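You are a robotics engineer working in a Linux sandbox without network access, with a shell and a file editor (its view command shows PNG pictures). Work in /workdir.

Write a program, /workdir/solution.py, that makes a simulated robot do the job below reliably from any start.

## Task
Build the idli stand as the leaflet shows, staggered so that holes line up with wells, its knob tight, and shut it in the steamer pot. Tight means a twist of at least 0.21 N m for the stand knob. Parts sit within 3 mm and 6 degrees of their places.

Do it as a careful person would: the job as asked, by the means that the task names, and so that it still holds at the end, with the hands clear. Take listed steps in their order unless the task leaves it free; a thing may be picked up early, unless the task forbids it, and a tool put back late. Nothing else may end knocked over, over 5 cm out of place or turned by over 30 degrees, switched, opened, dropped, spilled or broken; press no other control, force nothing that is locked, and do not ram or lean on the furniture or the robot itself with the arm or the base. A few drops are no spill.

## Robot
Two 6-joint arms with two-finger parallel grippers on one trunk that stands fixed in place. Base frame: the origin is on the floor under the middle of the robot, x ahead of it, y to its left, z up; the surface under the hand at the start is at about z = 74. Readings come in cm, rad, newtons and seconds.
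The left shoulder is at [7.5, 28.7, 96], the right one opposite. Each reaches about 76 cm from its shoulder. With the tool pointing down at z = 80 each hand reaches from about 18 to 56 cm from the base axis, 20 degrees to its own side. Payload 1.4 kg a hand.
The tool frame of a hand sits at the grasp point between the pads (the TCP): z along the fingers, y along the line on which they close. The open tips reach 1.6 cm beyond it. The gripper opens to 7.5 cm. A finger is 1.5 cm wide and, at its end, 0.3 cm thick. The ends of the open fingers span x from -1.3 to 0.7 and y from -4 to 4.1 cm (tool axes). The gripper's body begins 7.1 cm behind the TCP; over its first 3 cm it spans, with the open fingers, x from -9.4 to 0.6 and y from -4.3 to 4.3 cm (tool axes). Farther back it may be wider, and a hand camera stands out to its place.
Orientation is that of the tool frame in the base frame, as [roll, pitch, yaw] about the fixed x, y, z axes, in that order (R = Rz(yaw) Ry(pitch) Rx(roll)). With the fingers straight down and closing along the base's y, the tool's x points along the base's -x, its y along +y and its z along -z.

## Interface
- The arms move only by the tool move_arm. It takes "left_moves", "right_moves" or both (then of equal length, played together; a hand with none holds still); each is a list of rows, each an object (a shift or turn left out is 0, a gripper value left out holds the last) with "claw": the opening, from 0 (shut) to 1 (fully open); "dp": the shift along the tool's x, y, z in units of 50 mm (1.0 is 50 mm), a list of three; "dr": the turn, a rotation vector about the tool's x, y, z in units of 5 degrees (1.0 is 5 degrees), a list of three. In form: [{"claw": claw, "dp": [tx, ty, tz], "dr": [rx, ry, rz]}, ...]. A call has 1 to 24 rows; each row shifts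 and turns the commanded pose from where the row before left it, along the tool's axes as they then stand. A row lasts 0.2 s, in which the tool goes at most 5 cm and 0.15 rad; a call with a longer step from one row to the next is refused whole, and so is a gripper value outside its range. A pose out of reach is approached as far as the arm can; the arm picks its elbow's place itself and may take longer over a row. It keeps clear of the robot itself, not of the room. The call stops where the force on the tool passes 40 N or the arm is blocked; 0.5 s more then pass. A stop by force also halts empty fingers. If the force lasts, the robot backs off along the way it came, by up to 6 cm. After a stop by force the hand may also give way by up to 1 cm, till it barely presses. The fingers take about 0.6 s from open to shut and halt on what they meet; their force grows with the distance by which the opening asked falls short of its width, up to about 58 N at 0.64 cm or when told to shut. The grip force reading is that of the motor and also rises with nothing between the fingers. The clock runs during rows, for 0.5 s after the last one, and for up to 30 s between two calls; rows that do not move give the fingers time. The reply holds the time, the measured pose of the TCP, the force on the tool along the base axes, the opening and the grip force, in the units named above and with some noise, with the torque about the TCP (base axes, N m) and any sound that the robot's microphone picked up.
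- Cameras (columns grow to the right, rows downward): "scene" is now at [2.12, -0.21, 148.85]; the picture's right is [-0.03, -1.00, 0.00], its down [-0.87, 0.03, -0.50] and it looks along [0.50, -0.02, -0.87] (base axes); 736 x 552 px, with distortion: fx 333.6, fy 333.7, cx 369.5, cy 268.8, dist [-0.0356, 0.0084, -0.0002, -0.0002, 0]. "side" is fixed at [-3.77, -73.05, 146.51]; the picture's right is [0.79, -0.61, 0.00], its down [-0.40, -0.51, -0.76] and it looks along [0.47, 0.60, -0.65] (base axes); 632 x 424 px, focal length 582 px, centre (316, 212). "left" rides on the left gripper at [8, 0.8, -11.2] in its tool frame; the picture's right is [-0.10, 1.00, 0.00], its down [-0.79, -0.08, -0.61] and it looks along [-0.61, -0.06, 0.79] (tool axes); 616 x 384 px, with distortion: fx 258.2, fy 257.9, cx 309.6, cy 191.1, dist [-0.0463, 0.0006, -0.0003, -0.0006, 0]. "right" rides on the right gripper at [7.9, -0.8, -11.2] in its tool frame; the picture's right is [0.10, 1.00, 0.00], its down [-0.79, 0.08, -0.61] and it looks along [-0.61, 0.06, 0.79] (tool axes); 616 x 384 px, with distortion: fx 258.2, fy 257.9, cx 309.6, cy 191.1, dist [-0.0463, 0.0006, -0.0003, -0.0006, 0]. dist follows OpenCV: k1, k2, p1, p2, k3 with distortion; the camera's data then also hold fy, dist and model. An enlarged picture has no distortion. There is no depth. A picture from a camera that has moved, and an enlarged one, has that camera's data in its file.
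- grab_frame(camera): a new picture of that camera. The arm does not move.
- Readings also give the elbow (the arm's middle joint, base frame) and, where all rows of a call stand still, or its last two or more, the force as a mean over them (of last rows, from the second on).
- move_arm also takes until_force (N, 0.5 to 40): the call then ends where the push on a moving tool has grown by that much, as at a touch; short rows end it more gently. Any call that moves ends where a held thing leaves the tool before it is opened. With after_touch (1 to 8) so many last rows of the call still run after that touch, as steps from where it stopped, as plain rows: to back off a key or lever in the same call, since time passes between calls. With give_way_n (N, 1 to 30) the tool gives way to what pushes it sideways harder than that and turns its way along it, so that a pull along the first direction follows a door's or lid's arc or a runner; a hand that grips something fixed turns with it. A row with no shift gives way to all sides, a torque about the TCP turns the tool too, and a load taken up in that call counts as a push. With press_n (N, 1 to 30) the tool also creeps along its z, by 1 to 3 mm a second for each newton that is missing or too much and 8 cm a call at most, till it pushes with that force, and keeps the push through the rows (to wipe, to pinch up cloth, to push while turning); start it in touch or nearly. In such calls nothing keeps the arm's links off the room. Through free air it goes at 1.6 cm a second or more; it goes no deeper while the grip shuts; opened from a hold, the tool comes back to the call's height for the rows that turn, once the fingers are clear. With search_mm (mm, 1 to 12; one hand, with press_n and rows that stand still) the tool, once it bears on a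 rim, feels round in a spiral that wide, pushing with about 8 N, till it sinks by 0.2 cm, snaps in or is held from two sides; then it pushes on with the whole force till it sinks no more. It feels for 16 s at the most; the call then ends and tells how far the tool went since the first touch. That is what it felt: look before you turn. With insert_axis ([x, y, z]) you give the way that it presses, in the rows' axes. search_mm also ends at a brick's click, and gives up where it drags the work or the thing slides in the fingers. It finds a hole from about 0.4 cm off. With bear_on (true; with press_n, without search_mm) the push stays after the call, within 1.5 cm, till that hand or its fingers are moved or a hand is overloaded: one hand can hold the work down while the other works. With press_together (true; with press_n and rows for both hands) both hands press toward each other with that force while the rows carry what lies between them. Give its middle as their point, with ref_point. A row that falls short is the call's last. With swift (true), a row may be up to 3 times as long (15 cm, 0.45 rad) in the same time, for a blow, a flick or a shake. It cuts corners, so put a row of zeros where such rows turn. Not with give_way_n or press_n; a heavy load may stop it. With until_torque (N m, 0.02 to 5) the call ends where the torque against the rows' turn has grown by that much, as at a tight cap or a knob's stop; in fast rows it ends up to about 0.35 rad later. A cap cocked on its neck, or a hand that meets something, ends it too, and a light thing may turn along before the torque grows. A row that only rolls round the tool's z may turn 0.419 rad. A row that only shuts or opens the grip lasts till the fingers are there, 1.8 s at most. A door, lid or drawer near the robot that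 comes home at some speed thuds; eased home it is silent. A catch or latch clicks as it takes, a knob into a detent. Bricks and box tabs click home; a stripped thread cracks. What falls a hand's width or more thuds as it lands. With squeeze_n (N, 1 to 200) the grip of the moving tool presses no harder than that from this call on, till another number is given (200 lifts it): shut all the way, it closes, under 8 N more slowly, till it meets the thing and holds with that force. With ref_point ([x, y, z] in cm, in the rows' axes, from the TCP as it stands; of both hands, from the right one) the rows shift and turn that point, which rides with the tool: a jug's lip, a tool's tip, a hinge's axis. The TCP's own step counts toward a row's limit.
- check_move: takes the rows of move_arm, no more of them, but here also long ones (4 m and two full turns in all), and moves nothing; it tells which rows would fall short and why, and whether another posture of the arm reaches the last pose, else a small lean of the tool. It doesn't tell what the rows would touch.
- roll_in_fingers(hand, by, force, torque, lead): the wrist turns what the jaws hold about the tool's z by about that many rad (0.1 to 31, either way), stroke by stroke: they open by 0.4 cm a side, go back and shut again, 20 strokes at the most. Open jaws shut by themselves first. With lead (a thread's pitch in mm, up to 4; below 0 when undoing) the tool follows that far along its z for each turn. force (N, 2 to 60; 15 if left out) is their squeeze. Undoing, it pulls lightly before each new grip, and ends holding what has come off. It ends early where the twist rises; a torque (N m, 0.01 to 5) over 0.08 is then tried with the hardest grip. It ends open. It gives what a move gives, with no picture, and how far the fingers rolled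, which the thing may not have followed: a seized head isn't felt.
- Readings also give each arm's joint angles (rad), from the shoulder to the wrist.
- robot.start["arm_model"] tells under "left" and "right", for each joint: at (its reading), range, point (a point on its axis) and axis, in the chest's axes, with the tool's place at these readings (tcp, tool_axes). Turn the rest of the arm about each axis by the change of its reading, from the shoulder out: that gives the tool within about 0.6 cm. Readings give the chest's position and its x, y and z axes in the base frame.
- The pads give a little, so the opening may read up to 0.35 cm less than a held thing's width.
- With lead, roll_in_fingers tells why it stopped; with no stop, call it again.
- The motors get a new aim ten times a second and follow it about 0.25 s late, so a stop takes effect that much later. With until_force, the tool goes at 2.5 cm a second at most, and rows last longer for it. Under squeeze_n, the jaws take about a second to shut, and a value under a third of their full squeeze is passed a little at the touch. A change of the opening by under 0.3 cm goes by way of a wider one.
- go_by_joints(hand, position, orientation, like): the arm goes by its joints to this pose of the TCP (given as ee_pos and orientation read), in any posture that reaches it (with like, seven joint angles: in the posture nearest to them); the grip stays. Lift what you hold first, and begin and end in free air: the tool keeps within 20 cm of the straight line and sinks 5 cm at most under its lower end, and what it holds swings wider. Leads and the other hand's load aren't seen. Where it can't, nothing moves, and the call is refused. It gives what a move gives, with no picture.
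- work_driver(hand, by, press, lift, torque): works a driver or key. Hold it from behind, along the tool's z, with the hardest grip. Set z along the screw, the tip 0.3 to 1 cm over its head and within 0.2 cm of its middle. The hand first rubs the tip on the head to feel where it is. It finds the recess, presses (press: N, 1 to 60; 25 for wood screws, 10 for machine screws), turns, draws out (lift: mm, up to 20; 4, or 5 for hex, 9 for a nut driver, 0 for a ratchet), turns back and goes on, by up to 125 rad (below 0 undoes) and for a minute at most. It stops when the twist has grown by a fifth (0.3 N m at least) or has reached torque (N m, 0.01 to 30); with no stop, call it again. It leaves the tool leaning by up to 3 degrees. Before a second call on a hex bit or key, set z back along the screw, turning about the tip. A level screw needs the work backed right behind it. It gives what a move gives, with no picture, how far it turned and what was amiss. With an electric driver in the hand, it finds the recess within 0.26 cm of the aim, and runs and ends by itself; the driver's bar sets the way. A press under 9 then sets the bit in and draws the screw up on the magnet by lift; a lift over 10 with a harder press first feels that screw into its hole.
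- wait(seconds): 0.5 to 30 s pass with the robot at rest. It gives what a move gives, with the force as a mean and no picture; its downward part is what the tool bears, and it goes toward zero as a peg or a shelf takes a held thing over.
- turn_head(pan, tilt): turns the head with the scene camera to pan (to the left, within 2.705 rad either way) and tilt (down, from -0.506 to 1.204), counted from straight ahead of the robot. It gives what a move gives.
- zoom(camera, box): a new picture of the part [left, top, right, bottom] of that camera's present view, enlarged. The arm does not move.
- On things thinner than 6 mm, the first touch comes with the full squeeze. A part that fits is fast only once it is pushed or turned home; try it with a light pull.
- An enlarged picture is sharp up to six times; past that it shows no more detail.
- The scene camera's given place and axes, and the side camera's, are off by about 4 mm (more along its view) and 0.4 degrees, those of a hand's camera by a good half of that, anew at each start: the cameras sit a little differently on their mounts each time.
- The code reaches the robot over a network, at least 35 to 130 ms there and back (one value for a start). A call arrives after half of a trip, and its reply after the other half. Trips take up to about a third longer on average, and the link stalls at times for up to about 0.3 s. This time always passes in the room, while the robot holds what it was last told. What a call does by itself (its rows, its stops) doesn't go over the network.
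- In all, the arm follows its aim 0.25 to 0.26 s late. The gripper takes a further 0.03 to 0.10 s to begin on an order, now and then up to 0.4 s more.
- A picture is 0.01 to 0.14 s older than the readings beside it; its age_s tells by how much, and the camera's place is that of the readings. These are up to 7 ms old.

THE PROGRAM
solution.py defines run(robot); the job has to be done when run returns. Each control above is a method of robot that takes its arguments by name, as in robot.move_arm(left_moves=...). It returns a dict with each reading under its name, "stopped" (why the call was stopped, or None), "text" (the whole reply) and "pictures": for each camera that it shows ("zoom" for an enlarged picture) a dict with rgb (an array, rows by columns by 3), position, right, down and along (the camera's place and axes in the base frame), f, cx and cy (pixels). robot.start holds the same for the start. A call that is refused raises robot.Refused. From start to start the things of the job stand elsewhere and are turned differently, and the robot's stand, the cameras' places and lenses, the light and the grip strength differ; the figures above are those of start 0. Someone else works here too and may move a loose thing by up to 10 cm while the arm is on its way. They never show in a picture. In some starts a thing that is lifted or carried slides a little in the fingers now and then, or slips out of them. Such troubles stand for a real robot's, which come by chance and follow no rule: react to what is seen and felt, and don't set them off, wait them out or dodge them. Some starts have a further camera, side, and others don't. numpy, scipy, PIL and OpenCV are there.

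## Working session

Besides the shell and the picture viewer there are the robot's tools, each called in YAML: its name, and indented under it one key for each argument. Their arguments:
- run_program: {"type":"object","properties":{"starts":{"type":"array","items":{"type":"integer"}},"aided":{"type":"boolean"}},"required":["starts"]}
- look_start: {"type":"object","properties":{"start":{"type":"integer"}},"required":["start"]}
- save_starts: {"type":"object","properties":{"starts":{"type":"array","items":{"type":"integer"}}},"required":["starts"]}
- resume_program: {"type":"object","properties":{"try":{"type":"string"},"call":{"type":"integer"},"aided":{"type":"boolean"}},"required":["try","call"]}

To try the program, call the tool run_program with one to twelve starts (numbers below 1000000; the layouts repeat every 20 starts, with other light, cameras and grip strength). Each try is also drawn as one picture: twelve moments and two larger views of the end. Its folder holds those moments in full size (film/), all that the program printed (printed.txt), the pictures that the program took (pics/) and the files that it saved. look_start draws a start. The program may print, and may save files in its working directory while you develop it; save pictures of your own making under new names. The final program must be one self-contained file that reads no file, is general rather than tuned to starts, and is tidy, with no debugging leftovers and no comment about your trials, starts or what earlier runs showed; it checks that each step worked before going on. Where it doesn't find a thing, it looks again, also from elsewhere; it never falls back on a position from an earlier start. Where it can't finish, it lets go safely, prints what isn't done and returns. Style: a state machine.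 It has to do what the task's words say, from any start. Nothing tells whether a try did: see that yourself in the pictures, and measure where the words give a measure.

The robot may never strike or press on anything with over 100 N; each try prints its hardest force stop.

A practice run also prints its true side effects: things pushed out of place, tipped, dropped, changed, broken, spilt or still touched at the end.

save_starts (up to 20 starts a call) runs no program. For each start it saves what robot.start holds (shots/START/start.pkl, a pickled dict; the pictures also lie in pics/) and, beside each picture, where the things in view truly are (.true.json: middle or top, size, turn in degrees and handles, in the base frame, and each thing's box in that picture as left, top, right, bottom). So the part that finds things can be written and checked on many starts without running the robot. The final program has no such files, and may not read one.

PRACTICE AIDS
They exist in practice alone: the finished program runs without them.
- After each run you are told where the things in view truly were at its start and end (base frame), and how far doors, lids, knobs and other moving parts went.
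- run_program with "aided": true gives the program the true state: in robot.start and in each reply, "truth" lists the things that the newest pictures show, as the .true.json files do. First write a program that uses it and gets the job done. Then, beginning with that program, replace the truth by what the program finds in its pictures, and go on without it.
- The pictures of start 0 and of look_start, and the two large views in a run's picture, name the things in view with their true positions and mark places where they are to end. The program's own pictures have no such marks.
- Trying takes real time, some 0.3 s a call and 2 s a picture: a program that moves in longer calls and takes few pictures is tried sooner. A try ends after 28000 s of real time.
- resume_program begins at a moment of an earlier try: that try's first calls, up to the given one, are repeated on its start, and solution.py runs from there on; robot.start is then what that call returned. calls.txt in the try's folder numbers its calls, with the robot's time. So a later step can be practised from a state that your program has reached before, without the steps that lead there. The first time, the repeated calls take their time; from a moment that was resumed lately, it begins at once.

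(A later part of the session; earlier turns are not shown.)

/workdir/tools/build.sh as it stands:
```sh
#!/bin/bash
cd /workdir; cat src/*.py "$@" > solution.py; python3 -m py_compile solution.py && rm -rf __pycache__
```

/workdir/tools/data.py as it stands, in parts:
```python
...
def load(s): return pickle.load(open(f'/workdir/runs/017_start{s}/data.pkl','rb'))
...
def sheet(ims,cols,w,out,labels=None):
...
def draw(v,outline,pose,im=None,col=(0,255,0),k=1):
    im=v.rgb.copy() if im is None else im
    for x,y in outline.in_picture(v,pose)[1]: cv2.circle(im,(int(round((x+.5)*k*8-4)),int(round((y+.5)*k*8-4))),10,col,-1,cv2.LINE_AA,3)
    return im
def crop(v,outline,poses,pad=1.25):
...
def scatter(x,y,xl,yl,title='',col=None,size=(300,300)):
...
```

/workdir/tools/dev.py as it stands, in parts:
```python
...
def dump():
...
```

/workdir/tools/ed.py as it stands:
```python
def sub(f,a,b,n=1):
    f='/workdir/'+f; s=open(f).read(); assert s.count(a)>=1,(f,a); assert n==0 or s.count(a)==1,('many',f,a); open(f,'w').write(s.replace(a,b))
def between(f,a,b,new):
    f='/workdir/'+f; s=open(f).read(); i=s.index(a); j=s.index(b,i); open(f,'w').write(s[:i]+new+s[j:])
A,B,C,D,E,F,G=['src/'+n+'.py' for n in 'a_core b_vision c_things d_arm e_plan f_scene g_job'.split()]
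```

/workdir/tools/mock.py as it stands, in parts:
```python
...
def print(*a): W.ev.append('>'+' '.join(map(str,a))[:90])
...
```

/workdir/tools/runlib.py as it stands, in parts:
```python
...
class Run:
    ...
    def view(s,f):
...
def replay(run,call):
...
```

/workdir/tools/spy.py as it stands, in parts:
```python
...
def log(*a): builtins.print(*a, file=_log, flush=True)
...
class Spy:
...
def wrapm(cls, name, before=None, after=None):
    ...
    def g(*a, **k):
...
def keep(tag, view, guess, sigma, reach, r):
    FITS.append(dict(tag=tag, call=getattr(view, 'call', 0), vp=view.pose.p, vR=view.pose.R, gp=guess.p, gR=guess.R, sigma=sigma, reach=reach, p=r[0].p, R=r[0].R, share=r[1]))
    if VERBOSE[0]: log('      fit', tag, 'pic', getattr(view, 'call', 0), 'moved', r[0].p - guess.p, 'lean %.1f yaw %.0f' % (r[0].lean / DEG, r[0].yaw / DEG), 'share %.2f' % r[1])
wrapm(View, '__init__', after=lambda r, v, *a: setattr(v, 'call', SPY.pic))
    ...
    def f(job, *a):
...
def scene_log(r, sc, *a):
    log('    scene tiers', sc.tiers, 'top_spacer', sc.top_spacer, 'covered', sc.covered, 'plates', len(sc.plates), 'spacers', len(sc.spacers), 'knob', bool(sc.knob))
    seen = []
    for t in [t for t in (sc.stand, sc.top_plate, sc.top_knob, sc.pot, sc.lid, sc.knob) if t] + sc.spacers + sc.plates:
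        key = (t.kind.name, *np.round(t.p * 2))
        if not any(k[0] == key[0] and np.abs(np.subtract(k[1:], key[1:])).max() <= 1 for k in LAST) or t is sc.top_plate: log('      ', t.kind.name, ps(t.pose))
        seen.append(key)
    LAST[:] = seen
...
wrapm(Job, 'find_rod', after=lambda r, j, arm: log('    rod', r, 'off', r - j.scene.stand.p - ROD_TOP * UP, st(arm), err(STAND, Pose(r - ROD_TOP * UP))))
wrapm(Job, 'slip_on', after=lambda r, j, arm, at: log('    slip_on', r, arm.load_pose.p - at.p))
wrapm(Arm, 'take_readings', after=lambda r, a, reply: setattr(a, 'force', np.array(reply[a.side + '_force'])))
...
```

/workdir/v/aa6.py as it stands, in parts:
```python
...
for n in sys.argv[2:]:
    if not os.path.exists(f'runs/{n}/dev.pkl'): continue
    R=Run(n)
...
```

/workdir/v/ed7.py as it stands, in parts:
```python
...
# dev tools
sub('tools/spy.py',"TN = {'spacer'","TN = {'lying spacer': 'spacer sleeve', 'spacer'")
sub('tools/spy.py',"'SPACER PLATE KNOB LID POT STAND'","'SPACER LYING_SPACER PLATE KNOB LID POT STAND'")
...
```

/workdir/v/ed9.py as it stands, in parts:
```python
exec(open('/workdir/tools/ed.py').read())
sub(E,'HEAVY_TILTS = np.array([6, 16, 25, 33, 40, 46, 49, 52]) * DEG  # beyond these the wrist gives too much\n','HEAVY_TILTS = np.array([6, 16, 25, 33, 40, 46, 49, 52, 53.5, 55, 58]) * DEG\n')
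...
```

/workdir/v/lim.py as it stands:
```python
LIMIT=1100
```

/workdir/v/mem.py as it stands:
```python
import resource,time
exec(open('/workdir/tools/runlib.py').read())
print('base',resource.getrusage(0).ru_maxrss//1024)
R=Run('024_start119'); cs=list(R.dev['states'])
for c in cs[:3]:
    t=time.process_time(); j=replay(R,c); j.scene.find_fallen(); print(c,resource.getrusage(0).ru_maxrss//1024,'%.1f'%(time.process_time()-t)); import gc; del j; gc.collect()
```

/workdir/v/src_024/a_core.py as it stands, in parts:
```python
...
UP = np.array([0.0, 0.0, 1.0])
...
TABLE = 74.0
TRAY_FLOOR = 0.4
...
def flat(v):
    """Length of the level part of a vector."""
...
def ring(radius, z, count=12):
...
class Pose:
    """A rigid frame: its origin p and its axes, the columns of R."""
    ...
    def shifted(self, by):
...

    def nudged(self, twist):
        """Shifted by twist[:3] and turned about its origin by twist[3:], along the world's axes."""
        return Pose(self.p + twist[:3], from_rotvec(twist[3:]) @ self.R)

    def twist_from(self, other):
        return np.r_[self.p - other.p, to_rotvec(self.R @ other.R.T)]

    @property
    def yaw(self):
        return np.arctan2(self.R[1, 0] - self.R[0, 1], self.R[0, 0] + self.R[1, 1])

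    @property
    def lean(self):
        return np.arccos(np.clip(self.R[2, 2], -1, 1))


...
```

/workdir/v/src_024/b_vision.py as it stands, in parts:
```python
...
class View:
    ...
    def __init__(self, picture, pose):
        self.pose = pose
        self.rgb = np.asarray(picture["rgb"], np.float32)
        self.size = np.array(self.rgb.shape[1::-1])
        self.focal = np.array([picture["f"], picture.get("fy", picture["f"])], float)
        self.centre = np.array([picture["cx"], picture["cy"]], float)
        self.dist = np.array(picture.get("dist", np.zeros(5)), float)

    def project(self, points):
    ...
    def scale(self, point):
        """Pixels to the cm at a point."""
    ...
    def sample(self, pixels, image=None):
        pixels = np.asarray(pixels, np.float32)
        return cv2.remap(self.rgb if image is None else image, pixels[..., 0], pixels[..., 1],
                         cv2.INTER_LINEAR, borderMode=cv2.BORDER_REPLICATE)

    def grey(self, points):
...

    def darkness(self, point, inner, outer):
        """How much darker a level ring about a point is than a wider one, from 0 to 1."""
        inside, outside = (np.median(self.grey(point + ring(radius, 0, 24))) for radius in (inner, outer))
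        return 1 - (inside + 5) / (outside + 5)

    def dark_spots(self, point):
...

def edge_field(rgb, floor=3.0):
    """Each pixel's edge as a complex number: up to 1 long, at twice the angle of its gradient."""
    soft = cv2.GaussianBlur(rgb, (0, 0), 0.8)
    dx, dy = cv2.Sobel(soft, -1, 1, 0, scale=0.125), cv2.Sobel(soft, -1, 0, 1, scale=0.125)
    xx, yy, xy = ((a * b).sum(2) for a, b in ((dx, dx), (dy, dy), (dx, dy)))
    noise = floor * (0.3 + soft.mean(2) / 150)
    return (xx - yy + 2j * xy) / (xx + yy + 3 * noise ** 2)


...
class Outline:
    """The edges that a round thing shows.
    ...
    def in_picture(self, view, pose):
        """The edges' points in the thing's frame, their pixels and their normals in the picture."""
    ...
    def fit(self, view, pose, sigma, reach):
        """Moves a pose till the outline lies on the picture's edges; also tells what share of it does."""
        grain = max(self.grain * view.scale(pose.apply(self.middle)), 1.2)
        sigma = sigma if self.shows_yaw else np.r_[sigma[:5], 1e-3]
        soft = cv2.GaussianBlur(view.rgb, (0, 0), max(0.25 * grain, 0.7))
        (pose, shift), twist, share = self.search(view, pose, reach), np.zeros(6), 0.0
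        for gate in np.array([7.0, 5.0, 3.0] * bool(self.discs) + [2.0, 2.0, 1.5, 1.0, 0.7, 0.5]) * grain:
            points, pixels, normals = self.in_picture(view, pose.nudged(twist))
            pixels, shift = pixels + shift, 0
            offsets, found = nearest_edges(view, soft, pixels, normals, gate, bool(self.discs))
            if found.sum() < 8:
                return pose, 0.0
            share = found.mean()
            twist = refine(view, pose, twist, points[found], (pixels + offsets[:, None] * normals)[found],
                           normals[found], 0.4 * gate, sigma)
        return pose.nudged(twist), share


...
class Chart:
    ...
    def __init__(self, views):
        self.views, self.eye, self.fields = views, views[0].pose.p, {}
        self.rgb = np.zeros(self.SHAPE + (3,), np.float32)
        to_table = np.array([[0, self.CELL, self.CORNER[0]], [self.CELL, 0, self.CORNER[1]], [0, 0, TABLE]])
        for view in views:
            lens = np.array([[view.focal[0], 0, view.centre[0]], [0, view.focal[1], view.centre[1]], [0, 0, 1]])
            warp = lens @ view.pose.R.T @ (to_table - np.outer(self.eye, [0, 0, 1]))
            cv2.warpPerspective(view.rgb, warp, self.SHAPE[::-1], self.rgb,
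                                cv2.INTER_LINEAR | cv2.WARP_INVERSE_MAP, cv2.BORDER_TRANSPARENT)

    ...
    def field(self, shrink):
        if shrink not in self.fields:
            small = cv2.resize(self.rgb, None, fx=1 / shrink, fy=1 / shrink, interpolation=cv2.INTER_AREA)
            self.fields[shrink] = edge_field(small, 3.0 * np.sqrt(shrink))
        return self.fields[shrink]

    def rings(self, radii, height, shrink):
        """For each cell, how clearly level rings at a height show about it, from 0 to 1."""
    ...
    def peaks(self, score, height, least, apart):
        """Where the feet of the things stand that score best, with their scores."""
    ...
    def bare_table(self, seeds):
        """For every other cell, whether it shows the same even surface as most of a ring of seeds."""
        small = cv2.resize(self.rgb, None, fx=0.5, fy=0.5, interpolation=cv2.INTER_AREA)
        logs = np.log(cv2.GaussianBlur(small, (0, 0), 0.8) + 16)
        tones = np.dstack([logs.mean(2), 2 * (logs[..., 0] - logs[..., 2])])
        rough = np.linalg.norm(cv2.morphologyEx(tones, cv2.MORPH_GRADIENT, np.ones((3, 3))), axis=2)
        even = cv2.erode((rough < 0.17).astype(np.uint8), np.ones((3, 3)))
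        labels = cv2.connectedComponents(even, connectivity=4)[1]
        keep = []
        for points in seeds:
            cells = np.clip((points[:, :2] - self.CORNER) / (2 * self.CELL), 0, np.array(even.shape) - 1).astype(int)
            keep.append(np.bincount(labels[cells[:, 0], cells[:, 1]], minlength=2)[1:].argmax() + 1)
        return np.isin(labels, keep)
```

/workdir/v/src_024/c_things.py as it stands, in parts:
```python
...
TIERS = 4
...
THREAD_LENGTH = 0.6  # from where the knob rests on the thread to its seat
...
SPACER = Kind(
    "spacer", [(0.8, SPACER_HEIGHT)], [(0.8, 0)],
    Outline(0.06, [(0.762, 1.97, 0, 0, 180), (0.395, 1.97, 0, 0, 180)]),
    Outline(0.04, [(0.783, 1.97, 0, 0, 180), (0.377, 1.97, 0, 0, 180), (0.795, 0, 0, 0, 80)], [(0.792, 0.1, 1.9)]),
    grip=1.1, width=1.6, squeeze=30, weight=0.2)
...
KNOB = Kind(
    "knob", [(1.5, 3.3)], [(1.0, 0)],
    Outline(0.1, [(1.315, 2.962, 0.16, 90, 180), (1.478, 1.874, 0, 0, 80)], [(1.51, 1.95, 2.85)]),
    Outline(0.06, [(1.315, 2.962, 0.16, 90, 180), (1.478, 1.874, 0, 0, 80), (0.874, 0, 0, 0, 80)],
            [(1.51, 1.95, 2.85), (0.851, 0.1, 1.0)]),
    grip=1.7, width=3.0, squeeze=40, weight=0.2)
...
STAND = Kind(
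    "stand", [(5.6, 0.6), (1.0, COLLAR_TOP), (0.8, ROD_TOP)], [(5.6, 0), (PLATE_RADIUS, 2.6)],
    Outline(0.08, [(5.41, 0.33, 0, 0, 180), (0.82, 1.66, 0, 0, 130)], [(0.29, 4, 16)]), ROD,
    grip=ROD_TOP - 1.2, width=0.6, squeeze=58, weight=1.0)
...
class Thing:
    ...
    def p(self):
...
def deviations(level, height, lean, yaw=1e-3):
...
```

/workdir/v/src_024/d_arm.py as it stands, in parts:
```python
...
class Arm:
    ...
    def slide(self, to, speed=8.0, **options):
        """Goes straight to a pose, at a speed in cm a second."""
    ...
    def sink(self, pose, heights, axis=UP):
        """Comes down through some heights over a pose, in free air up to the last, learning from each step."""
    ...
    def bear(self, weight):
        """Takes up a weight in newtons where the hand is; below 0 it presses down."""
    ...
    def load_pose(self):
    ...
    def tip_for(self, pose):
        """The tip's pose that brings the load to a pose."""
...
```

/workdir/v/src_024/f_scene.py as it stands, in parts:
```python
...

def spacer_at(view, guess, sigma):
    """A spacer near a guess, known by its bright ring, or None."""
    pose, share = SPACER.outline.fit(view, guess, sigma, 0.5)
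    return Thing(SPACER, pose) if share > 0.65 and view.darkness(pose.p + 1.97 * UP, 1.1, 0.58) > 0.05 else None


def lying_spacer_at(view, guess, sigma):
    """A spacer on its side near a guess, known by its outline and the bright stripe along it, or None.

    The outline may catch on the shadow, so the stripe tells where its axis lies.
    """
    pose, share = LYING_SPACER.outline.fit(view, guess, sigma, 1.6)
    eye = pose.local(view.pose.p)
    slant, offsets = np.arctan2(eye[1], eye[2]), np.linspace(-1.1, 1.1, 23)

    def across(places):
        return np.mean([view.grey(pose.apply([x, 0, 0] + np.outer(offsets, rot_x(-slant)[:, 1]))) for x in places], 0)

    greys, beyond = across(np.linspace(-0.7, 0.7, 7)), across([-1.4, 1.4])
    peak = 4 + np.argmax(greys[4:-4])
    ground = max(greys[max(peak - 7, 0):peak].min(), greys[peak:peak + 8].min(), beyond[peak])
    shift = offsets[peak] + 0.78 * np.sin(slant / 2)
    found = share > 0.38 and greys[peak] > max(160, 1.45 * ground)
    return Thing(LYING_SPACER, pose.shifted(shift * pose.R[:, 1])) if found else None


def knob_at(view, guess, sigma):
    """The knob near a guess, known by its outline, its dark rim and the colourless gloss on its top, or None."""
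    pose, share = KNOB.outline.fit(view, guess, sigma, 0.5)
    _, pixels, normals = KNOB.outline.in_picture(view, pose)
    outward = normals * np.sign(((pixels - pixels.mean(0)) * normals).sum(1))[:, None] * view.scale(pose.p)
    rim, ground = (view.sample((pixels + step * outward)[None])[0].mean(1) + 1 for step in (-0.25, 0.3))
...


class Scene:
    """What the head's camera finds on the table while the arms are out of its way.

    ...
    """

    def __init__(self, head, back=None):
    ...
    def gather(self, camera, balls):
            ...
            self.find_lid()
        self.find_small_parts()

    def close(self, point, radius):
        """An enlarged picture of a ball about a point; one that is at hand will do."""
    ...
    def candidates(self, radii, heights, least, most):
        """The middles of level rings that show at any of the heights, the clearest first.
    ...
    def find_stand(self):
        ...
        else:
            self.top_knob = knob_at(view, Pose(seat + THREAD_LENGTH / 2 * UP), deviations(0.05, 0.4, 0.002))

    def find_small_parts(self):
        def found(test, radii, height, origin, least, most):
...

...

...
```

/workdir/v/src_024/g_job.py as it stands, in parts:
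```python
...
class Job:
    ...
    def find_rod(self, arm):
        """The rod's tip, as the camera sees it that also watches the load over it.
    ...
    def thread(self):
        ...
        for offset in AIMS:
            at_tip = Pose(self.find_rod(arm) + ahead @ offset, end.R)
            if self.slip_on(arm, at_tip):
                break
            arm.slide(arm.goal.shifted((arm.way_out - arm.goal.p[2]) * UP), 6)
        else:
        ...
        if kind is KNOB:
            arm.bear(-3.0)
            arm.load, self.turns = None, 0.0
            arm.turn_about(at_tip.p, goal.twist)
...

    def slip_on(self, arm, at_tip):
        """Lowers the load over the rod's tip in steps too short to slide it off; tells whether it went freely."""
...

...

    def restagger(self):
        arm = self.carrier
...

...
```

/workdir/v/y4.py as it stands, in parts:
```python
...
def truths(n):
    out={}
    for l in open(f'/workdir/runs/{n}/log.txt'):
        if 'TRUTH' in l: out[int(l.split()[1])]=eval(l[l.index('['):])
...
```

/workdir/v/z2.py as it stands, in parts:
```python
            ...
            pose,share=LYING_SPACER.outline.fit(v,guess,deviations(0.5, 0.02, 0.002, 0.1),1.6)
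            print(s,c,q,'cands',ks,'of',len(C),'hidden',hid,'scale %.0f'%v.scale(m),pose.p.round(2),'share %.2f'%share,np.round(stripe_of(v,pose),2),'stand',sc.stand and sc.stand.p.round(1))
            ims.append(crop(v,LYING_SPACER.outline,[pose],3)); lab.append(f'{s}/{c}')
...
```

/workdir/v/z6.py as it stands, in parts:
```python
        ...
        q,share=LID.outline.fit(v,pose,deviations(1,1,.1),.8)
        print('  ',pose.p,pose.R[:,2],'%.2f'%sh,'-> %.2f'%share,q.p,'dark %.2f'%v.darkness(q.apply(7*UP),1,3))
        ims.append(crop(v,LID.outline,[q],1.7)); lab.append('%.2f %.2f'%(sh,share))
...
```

```bash
cd /workdir; cat > v/e1.py <<'E'
exec(open('/workdir/tools/ed.py').read())
sub(B,'np.asarray(picture["rgb"], np.float32)','np.ascontiguousarray(picture["rgb"], np.uint8)')
sub(B,"""cv2.INTER_LINEAR, borderMode=cv2.BORDER_REPLICATE)
""","""cv2.INTER_LINEAR, borderMode=cv2.BORDER_REPLICATE).astype(np.float32)
""")
sub(B,"""    soft = cv2.GaussianBlur(rgb, (0, 0), 0.8)
    dx, dy = cv2.Sobel(soft, -1, 1, 0, scale=0.125), cv2.Sobel(soft, -1, 0, 1, scale=0.125)
    xx, yy, xy = ((a * b).sum(2) for a, b in ((dx, dx), (dy, dy), (dx, dy)))
    noise = floor * (0.3 + soft.mean(2) / 150)
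    return (xx - yy + 2j * xy) / (xx + yy + 3 * noise ** 2)
""","""    squares = grey = power = 0
    for channel in cv2.split(rgb):
        soft = blurred(channel, 0.8)
        square = (cv2.Sobel(soft, -1, 1, 0, scale=0.125) + 1j * cv2.Sobel(soft, -1, 0, 1, scale=0.125)) ** 2
        squares, power, grey = squares + square, power + np.abs(square), grey + soft / 3
    return squares / (power + 3 * (floor * (0.3 + grey / 150)) ** 2)
""")
sub(B,'''def edge_field(''','''def blurred(image, sigma):
    return cv2.GaussianBlur(image.astype(np.float32), (0, 0), sigma)


def edge_field(''')
sub(B,"soft = cv2.GaussianBlur(view.rgb, (0, 0), max(0.25 * grain, 0.7))","soft = blurred(view.rgb, max(0.25 * grain, 0.7))")
sub(B,"self.rgb = np.zeros(self.SHAPE + (3,), np.float32)","self.rgb = np.zeros(self.SHAPE + (3,), np.uint8)")
sub(B,"edge_field(small, 3.0 * np.sqrt(shrink))","edge_field(small, 3.0 * shrink ** 0.5)")
sub(B,"np.log(cv2.GaussianBlur(small, (0, 0), 0.8) + 16)","np.log(blurred(small, 0.8) + 16)")

between(F,'def knob_at(','class Scene:','''def knob_likeness(view, guess, sigma):
    """How much a thing near a guess has the knob's outline, dark rim and colourless gloss; and its pose."""
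    pose, share = KNOB.outline.fit(view, guess, sigma, 0.5)
    _, pixels, normals = KNOB.outline.in_picture(view, pose)
    outward = normals * np.sign(((pixels - pixels.mean(0)) * normals).sum(1))[:, None] * view.scale(pose.p)
    rim, ground = (view.sample((pixels + step * outward)[None])[0].mean(1) + 1 for step in (-0.25, 0.3))
    top = view.sample(view.project(np.vstack([pose.p + ring(r, 3.1) for r in (0.3, 0.6, 0.9)]))[None])[0] + 1
    rim, gloss = np.median(rim), np.percentile(top.mean(1), 90)
    dark, glossy = 1 - rim / max(gloss, np.percentile(ground, 80)), 1 - rim / gloss
    return share + dark + glossy / 2 - np.ptp(top.mean(0)) / top.mean() - max(rim - 75, 0) / 100, pose


''')
sub(F,"""            self.top_knob = knob_at(view, Pose(seat + THREAD_LENGTH / 2 * UP), deviations(0.05, 0.4, 0.002))
""","""            likeness, pose = knob_likeness(view, Pose(seat + THREAD_LENGTH / 2 * UP), deviations(0.05, 0.4, 0.002))
            self.top_knob = Thing(KNOB, pose) if likeness > 1.15 else None
""")
between(F,'    def find_small_parts(self):','    @property\n    def things','''    def small_leads(self, radii, height, origin, least, most):
        """For each place where a small part may be, a close view, a guess of its pose and the guess's deviations."""
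        for middle in self.candidates(radii, [height], least, most):
            guess = Pose(np.r_[middle[:2], TABLE + TRAY_FLOOR / 2 + origin])
            yield self.close(middle, 3.5), guess, deviations(0.5, 0.02, 0.002, 0.1)

    def vacant(self, pose):
        return all(flat(pose.p - thing.p) > (2.4 if thing.kind is STAND else 1.3) for thing in self.things)

    def find_spacers(self, test, leads):
        found = (spacer for spacer in itertools.starmap(test, leads) if spacer and self.vacant(spacer.pose))
        for spacer in itertools.islice(found, max(TIERS - self.tiers - self.top_spacer - len(self.spacers), 0)):
            self.spacers.append(spacer)

    def find_knob(self):
        best = 1.38
        for likeness, pose in itertools.starmap(knob_likeness, self.small_leads([1.45], 2.9, 0, 0.4, 8)):
            if likeness > best and self.vacant(pose):
                best, self.knob = likeness, Thing(KNOB, pose)
            if best > 1.65:
                return

''')
sub(F,"""        self.find_small_parts()
""","""        self.find_spacers(spacer_at, self.small_leads([0.77, 0.39], 1.9, 0, 0.5, 8))
        if not (self.knob or self.top_knob):
            self.find_knob()
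        self.find_spacers(lying_spacer_at, self.small_leads([0.8, 0.95, 1.1], 0.9, 0.76, 0.28, 16))
""")

sub(G,"""            at_tip = Pose(self.find_rod(arm) + ahead @ offset, end.R)
            if self.slip_on(arm, at_tip):
                break
""","""            at_tip = self.line_up(arm, end.R, ahead @ offset)
            if self.slip_on(arm, at_tip):
                break
            arm.bear(kind.weight)
""")
sub(G,"""            arm.bear(-3.0)
            arm.load, self.turns""","""            arm.load, self.turns""")
between(G,'    def slip_on(','    def restagger','''    def line_up(self, arm, turn, offset):
        """Centres the load over the rod and returns its pose at the tip; the joints have play, so it looks anew."""
        for _ in range(4):
            at_tip = Pose(self.find_rod(arm) + offset, turn)
            if flat(arm.load_pose.p - at_tip.p) < 0.1:
                break
            tip = arm.tip_for(at_tip)
            arm.sink(tip, [arm.way_out - tip.p[2]])
        return at_tip

    def slip_on(self, arm, at_tip):
        """Lowers the load over the rod's tip in steps too short to slide it off; tells whether it went on."""
        def went(depth):
            offset = arm.load_pose.p - at_tip.p
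            return offset[2] < -depth and flat(offset) < 0.6

        arm.sink(arm.tip_for(at_tip), (1.2, 0.55, -0.8))
        if not went(0.35):
            return False
        if arm.load.kind is KNOB:
            arm.bear(-3.0)
            return went(0.72)
        arm.slide(arm.goal.shifted(-0.7 * UP), 4)
        return went(0.9)

''')
E
python3 v/e1.py; cat tools/lib.py; sed -i 's/im=v.rgb.copy() if im is None/im=v.rgb.copy() if im is None/' tools/data.py; python3 v/mem.py
```

```text
import sys,pickle,glob,json,numpy as np
exec(''.join(open(f).read() for f in sorted(glob.glob('/workdir/src/*.py'))))
np.set_printoptions(precision=2,suppress=True,linewidth=200)
View.inside=lambda v,p,m=2: v.border(p)>=m
base 98
74 200 3.2
103 200 11.2
125 200 2.3
```

```bash
cd /workdir; cat > v/reg.py <<'E'
exec(open('/workdir/tools/runlib.py').read())
import gc,re
for n in sys.argv[1:]:
    if not os.path.exists(f'runs/{n}/dev.pkl'): continue
    R=Run(n); L=open(f'runs/{n}/log.txt').read().split('\n'); bad=0
    for c in R.dev['states']:
        i=L.index('    state at call %d'%c); old=L[i+1].strip()
        try:
            j=replay(R,c); sc=j.scene
            new=' '.join(map(str,('scene tiers', sc.tiers, 'top_spacer', sc.top_spacer, 'covered', sc.covered, 'plates', len(sc.plates), 'spacers', len(sc.spacers), 'knob', bool(sc.knob))))
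        except Exception as e: new=repr(e)
        if new!=old: print(n,c,[(a,x,y) for a,x,y in zip(old.split()[:-1],old.split()[1:],new.split()[1:]) if x!=y] or new,[(t.kind.name,t.p.round(1)) for t in sc.small_parts],flush=True)
        del j; gc.collect()
    print(n,'done',len(R.dev['states']),flush=True)
E
(python3 v/reg.py $(ls runs | grep "^022\|^023_start\(79\|81\|85\)") > v/r1.txt 2>&1 &) ; timeout 570 python3 v/reg.py $(ls runs | grep "^024"); sleep 20; cat v/r1.txt
```

```text
024_start102 done 17
024_start104 done 18
024_start107 done 6
024_start110 done 17
024_start113 382 [('spacers', '1', '0')] [('knob', array([ 26.9, -17.4,  74.2]))]
024_start113 721 [('spacers', '0', '1')] [('spacer', array([ 38.4, -10. ,  74.2])), ('knob', array([ 25.6, -17.8,  74.2]))]
024_start113 done 13
024_start115 done 18
024_start119 done 20
024_start133 done 20
022_start63 done 22
022_start64 done 13
022_start65 done 17
022_start66 done 15
022_start67 done 18
022_start73 97 [('spacers', '3', '4')] [('spacer', array([ 61. , -10.5,  74.2])), ('spacer', array([ 38.3, -10. ,  74.2])), ('spacer', array([33.8, -4.4, 74.2])), ('lying spacer', array([ 40.6, -43.7,  75. ])), ('knob', array([ 26.9, -17.5,  74.2]))]
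022_start73 124 [('spacers', '3', '4')] [('spacer', array([ 61. , -10.5,  74.2])), ('spacer', array([ 38.3, -10. ,  74.2])), ('spacer', array([33.8, -4.4, 74.2])), ('lying spacer', array([ 40.2, -43.1,  75. ])), ('knob', array([ 26.9, -17.5,  74.2]))]
022_start73 202 [('spacers', '3', '4')] [('spacer', array([ 61. , -10.5,  74.2])), ('spacer', array([ 38.3, -10. ,  74.2])), ('spacer', array([33.8, -4.4, 74.2])), ('lying spacer', array([ 40.2, -43.1,  75. ])), ('knob', array([ 26.8, -17.5,  74.2]))]
022_start73 237 [('spacers', '2', '3')] [('spacer', array([ 38.3, -10. ,  74.2])), ('spacer', array([33.8, -4.4, 74.2])), ('lying spacer', array([ 40.2, -43.1,  75. ])), ('knob', array([ 26.9, -17.5,  74.2]))]
022_start73 273 [('spacers', '2', '3')] [('spacer', array([ 38.3, -10. ,  74.2])), ('spacer', array([33.8, -4.4, 74.2])), ('lying spacer', array([ 40.2, -43.1,  75. ])), ('knob', array([ 26.9, -17.5,  74.2]))]
022_start73 343 [('spacers', '1', '2')] [('spacer', array([ 38.3, -10. ,  74.2])), ('lying spacer', array([ 40.2, -43.1,  75. ])), ('knob', array([ 26.9, -17.5,  74.2]))]
022_start73 374 [('spacers', '0', '1')] [('lying spacer', array([ 40.2, -43.1,  75. ])), ('knob', array([ 26.9, -17.5,  74.2]))]
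022_start73 406 [('spacers', '0', '1')] [('lying spacer', array([ 40.2, -43.1,  75. ])), ('knob', array([ 26.9, -17.5,  74.2]))]
022_start73 469 [('spacers', '0', '1')] [('lying spacer', array([ 40.2, -43.1,  75. ])), ('knob', array([ 26.9, -17.5,  74.2]))]
022_start73 532 [('spacers', '0', '1')] [('lying spacer', array([ 40.2, -43.1,  75. ])), ('knob', array([ 26.9, -17.5,  74.2]))]
022_start73 done 12
022_start76 587 [('tiers', '4', '0'), ('covered', 'False', 'True')] []
022_start76 done 17
023_start79 done 9
023_start81 91 [('spacers', '3', '4')] [('spacer', array([ 23.1, -13.5,  74.2])), ('spacer', array([ 27.1, -39.5,  74.2])), ('spacer', array([ 29.1, -14.6,  74.2])), ('lying spacer', array([ 38.2, -15.7,  75. ])), ('knob', array([ 21.2, -30.5,  74.2]))]
023_start81 125 [('spacers', '2', '3')] [('spacer', array([ 23.1, -13.5,  74.2])), ('spacer', array([ 27.1, -39.5,  74.2])), ('lying spacer', array([ 38.2, -15.7,  75. ])), ('knob', array([ 21.2, -30.5,  74.2]))]
023_start81 155 [('spacers', '2', '3')] [('spacer', array([ 23.1, -13.5,  74.2])), ('spacer', array([ 27.1, -39.5,  74.2])), ('lying spacer', array([ 38.2, -15.8,  75. ])), ('knob', array([ 21.2, -30.5,  74.2]))]
023_start81 182 [('spacers', '1', '3')] [('spacer', array([ 27.1, -39.5,  74.2])), ('lying spacer', array([ 38.3, -15.8,  75. ])), ('lying spacer', array([ 41.7, -13.6,  75. ])), ('knob', array([ 21.2, -30.5,  74.2]))]
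023_start81 209 [('spacers', '1', '3')] [('spacer', array([ 27.1, -39.5,  74.2])), ('lying spacer', array([ 38.3, -15.7,  75. ])), ('lying spacer', array([ 41.7, -13.6,  75. ])), ('knob', array([ 38.2, -21.6,  74.2]))]
023_start81 232 [('spacers', '0', '3')] [('lying spacer', array([ 42.9, -25. ,  75. ])), ('lying spacer', array([ 38.2, -15.7,  75. ])), ('lying spacer', array([ 41.8, -13.5,  75. ])), ('knob', array([ 38.2, -21.6,  74.2]))]
023_start81 256 [('spacers', '0', '3')] [('lying spacer', array([ 42.9, -25. ,  75. ])), ('lying spacer', array([ 38.3, -15.8,  75. ])), ('lying spacer', array([ 41.7, -13.6,  75. ])), ('knob', array([ 38.2, -21.6,  74.2]))]
023_start81 done 8
```

```bash
cd /workdir; cat > v/ab1.py <<'E'
exec(open('/workdir/tools/runlib.py').read())
R=Run('024_start113'); ims=[]
for c in (335,382,404,561,721):
    j=replay(R,c); sc=j.scene; P=np.array([38.35,-10,74.2])
    pk=[(round(float(s),2),f.round(1)) for s,f in sc.chart.peaks(sc.chart.rings([0.77,0.39],1.9,1),1.9,0.2,2)]
    print(c,[(i,p) for i,p in enumerate(pk) if flat(p[1]-P)<1])
    v=sc.close(P+1.9*UP,3.5); pose,share=SPACER.outline.fit(v,Pose(P),deviations(0.5, 0.02, 0.002, 0.1),0.5)
    print('  share %.2f'%share,pose.p,'dark %.2f'%v.darkness(pose.p+1.97*UP,1.1,0.58),[int(np.median(v.grey(pose.p+ring(r,1.97,24)))) for r in (0.1,0.25,0.58,1.1)],'scale %.0f'%v.scale(P))
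    ims.append(crop(v,SPACER.outline,[pose],2.5))
sheet(ims,5,280,'v/ab1.png')
E
python3 v/ab1.py
```

```text
335 [(0, (0.88, array([38.6, -9.9, 74. ])))]
  share 0.68 [38.37 -9.99 74.2 ] dark 0.86 [88, 86, 248, 29] scale 22
382 [(1, (0.78, array([38.6, -9.9, 74. ])))]
  share 0.61 [ 38.36 -10.    74.2 ] dark 0.72 [85, 79, 94, 23] scale 22
404 [(1, (0.77, array([38.6, -9.9, 74. ])))]
  share 0.58 [ 38.38 -10.01  74.2 ] dark 0.72 [88, 83, 98, 24] scale 22
561 [(1, (0.78, array([38.6, -9.9, 74. ])))]
  share 0.66 [ 38.37 -10.02  74.2 ] dark 0.72 [89, 82, 96, 23] scale 22
721 [(1, (0.78, array([38.6, -9.9, 74. ])))]
  share 0.58 [ 38.37 -10.02  74.2 ] dark 0.71 [89, 83, 97, 24] scale 22
```

View /workdir/v/ab1.png

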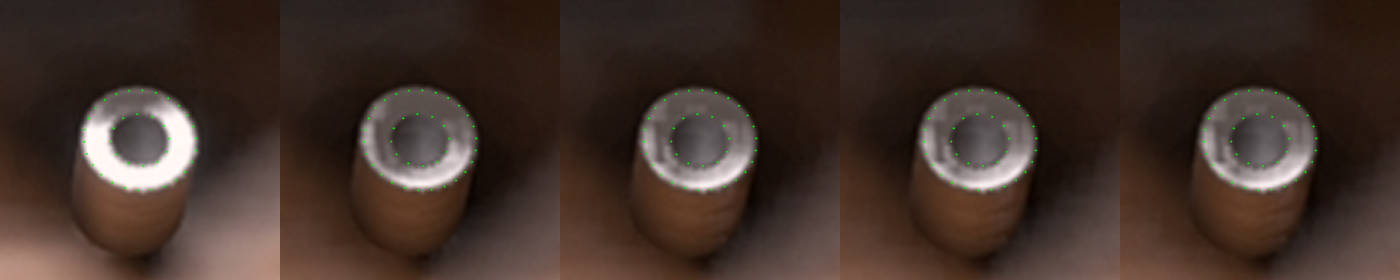

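```bash
cd /workdir; cat > v/ab2.py <<'E'
exec(open('/workdir/tools/runlib.py').read())
import gc
OUT=[]
_fs=Scene.find_spacers
def fs(self,test,leads):
    if test is spacer_at and not self.top_knob:
        for k,(v,guess,sigma) in enumerate(self.small_leads([0.77, 0.39], 1.9, 0, 0.45, 8)):
            pose,share=SPACER.outline.fit(v,guess,sigma,0.5)
            outer=Outline(0.06,[(0.762,1.97,0,0,180)]).fit(v,pose,sigma*.2,0.1)[1]
            px=v.project(pose.p+1.5*UP); s=v.scale(pose.p)*2; M=np.array([[32/s,0,32-px[0]*32/s],[0,32/s,32-px[1]*32/s]])
            OUT.append(dict(run=CUR[0],call=CUR[1],k=k,p=pose.p,share=share,outer=outer,dark=v.darkness(pose.p+1.97*UP,1.1,0.58),g=[int(np.median(v.grey(pose.p+ring(r,1.97,24)))) for r in (0.2,0.58,1.1)],vac=self.vacant(pose),scale=v.scale(pose.p),im=cv2.warpAffine(v.rgb,M,(64,64))))
Scene.find_spacers=fs; Scene.find_knob=lambda s:None
for n in sys.argv[2:]:
    if not os.path.exists(f'runs/{n}/dev.pkl'): continue
    R=Run(n)
    for c in R.dev['states']:
        if R.dev['states'][c]['flags'].get('tight'): continue
        CUR=(n,c)
        try: replay(R,c)
        except Exception as e: print(n,c,repr(e))
        gc.collect()
pickle.dump(OUT,open(sys.argv[1],'wb'))
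E
(python3 v/ab2.py v/k1.pkl $(ls runs | grep "^022\|^023_start\(79\|82\)") > v/k1.txt 2>&1 &) ; timeout 560 python3 v/ab2.py v/k2.pkl $(ls runs | grep "^024\|^023_start\(8[158]\|9\)"); sleep 5; cat v/k1.txt; pgrep -f ab2.py
cat > v/ab3.py <<'E'
exec(open('/workdir/tools/data.py').read())
O=pickle.load(open('v/k1.pkl','rb'))+pickle.load(open('v/k2.pkl','rb'))
O=[o for o in O if o['vac']]
seen=set(); S=[]
for o in sorted(O,key=lambda o:-o['share']):
    key=(o['run'],*np.round(o['p'][:2]/1.5))
    if 0.42<o['share']<0.76 and o['dark']>0.0 and (key,round(o['share']*6)) not in seen: seen.add((key,round(o['share']*6))); S.append(o)
print(len(O),len(S))
S=S[:72]
sheet([o['im'] for o in S],12,125,'v/ab3.png',['%.0f %.0f %.0f'%(100*o['share'],100*o['outer'],100*o['dark']) for o in S])
E
python3 v/ab3.py
```

```text
1254 34
```

View /workdir/v/ab3.png

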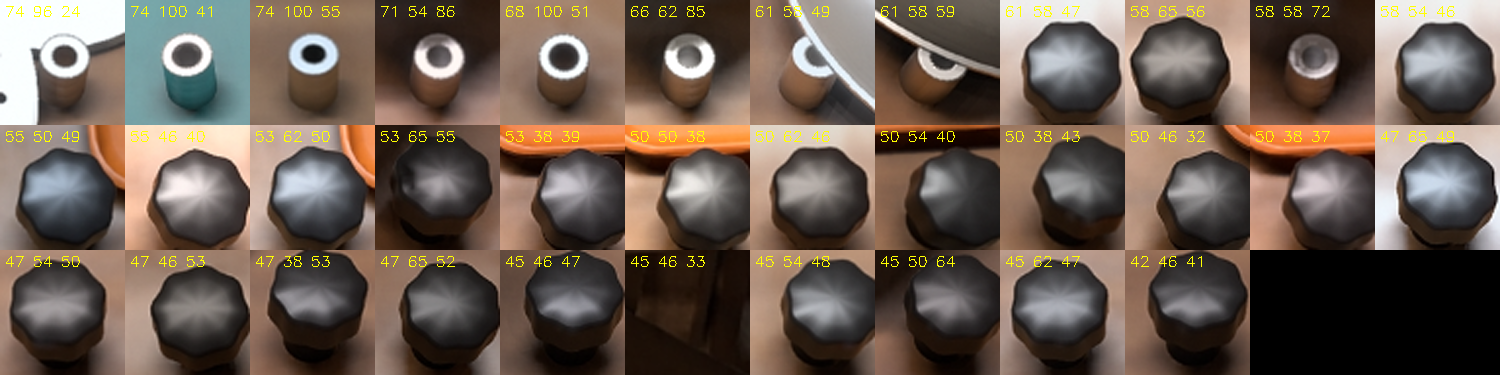

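```bash
cd /workdir; cat > v/ab3.py <<'E'
exec(open('/workdir/tools/data.py').read())
O=pickle.load(open('v/k1.pkl','rb'))+pickle.load(open('v/k2.pkl','rb'))
O=[o for o in O if o['vac']]
for o in O: g=np.array(o['g'])+5.; o['c']=2-(g[0]+g[2])/g[1]
a=scatter([o['share'] for o in O],[o['c'] for o in O],(0,1.05),(-0.6,1.8),'share vs contrast',size=(600,375))
seen=set(); S=[]
for o in sorted(O,key=lambda o:-o['c']):
    key=(o['run'],*np.round(o['p'][:2]/1.5),round(o['c']*4))
    if o['share']>0.3 and 0.3<o['c']<0.95 and key not in seen: seen.add(key); S.append(o)
print(len(S)); S=S[-36:]
sheet([o['im'] for o in S],9,100,'v/ab3.png',['%.0f %.0f'%(100*o['share'],100*o['c']) for o in S])
b=cv2.imread('v/ab3.png'); H=max(b.shape[0],375); out=np.zeros((H,1500,3),np.uint8); out[:375,:600]=a; out[:b.shape[0],600:]=b; cv2.imwrite('v/ab3.png',out)
E
python3 v/ab3.py
```

```text
53
```

View /workdir/v/ab3.png

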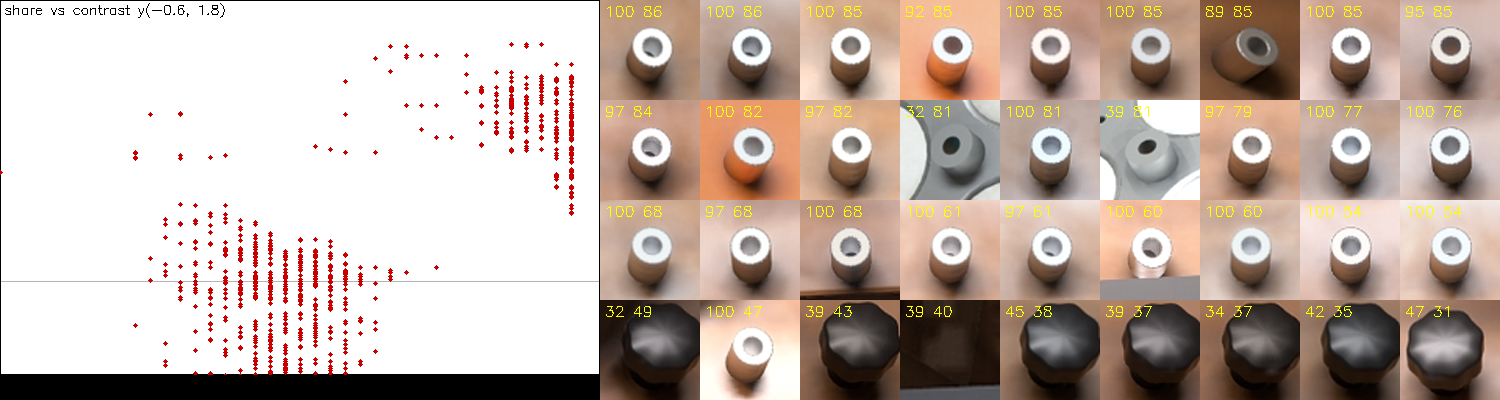

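```bash
cd /workdir; cat > v/e2.py <<'E'
exec(open('/workdir/tools/ed.py').read())
between(F,'def spacer_at(','def lying_spacer_at','''def spacer_at(view, guess, sigma):
    """A spacer near a guess, known by a ring that is brighter than its bore and than the ground, or None."""
    pose, share = SPACER.outline.fit(view, guess, sigma, 0.5)
    contrast = sum(view.darkness(pose.p + 1.97 * UP, radius, 0.58) for radius in (0.2, 1.1))
    return Thing(SPACER, pose) if share > 0.48 and share + contrast > 1.12 else None


''')
sub(B,'''    def darkness(self, point, inner, outer):
        """How much darker a level ring about a point is than a wider one, from 0 to 1."""
        inside, outside = (np.median(self.grey(point + ring(radius, 0, 24))) for radius in (inner, outer))
        return 1 - (inside + 5) / (outside + 5)
''','''    def darkness(self, point, radius, other):
        """How much darker a level ring about a point is than another; 1 at most."""
        dark, bright = (np.median(self.grey(point + ring(size, 0, 24))) for size in (radius, other))
        return 1 - (dark + 5) / (bright + 5)
''')
sub('tools/spy.py',"wrapm(Job, 'slip_on'","wrapm(Job, 'line_up', after=lambda r, j, arm, *a: log('    lined', arm.load_pose.p - r.p))\nwrapm(Job, 'slip_on'")
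E
python3 v/e2.py; (python3 v/reg.py 024_start113 024_start133 022_start64 024_start119 > v/r1.txt 2>&1 &); timeout 500 python3 tools/mock.py 3 12 13 | tail -20; sleep 45; cat v/r1.txt; echo "LIMIT=1300" > v/lim.py; tools/build.sh v/lim.py tools/spy.py
```

```text
3  sim 762 cpu 10 stroke ('l', 180, 16) lspace t47 drop2.8 | lplate t47 drop1.5 | lspace t47 drop0.1 | lplate t40 drop0.1 | rspace t33 drop0.1 | lplate t33 drop0.1 | rlid t6 drop-0.1 ASIDE[ 50. -39.] | rspace t40 drop0.1 | lplate t33 drop0.1 | lknob t47 drop0.7 | lstand t25 drop-0.0 ASIDE[41.  3.] | rstand t53 drop-0.0 | rlid t55 drop-0.0 | >The stand is built, its knob is tight and it is shut in the pot.
12  sim 733 cpu 11 stroke ('l', 180, 6) rlid t6 drop-0.1 ASIDE[ 38. -35.] | lspace t47 drop2.8 | lplate t47 drop1.5 | lspace t47 drop0.1 | lplate t40 drop0.1 | rspace t25 drop0.1 | lplate t16 drop0.1 | lspace t25 drop0.1 | lplate t25 drop0.1 | rknob t47 drop0.7 | rstand t46 drop-0.0 | rlid t40 drop-0.0 | >The stand is built, its knob is tight and it is shut in the pot.
13  sim 782 cpu 13 stroke ('r', 160, 25) rlid t6 drop-0.1 ASIDE[ 49. -55.] | STOOD | rspace t-38 drop1.0 ASIDE[ 33. -39.] | rspace t47 drop2.8 | rplate t47 drop1.5 | rspace t47 drop0.1 | lplate t40 drop0.1 | rspace t25 drop0.1 | lplate t40 drop0.1 | rspace t47 drop0.1 | lplate t40 drop0.1 | rknob t25 drop0.7 | rstand t40 drop-0.0 | rlid t33 drop-0.0 | >The stand is built, its knob is tight and it is shut in the pot.
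024_start113 404 [('spacers', '0', '1')] [('spacer', array([ 38.4, -10. ,  74.2])), ('knob', array([ 25.7, -17.7,  74.2]))]
024_start113 561 [('spacers', '0', '1')] [('spacer', array([ 38.4, -10. ,  74.2])), ('knob', array([ 25.7, -17.8,  74.2]))]
024_start113 721 [('spacers', '0', '1')] [('spacer', array([ 38.4, -10. ,  74.2])), ('knob', array([ 25.6, -17.8,  74.2]))]
024_start113 done 13
024_start133 done 20
```

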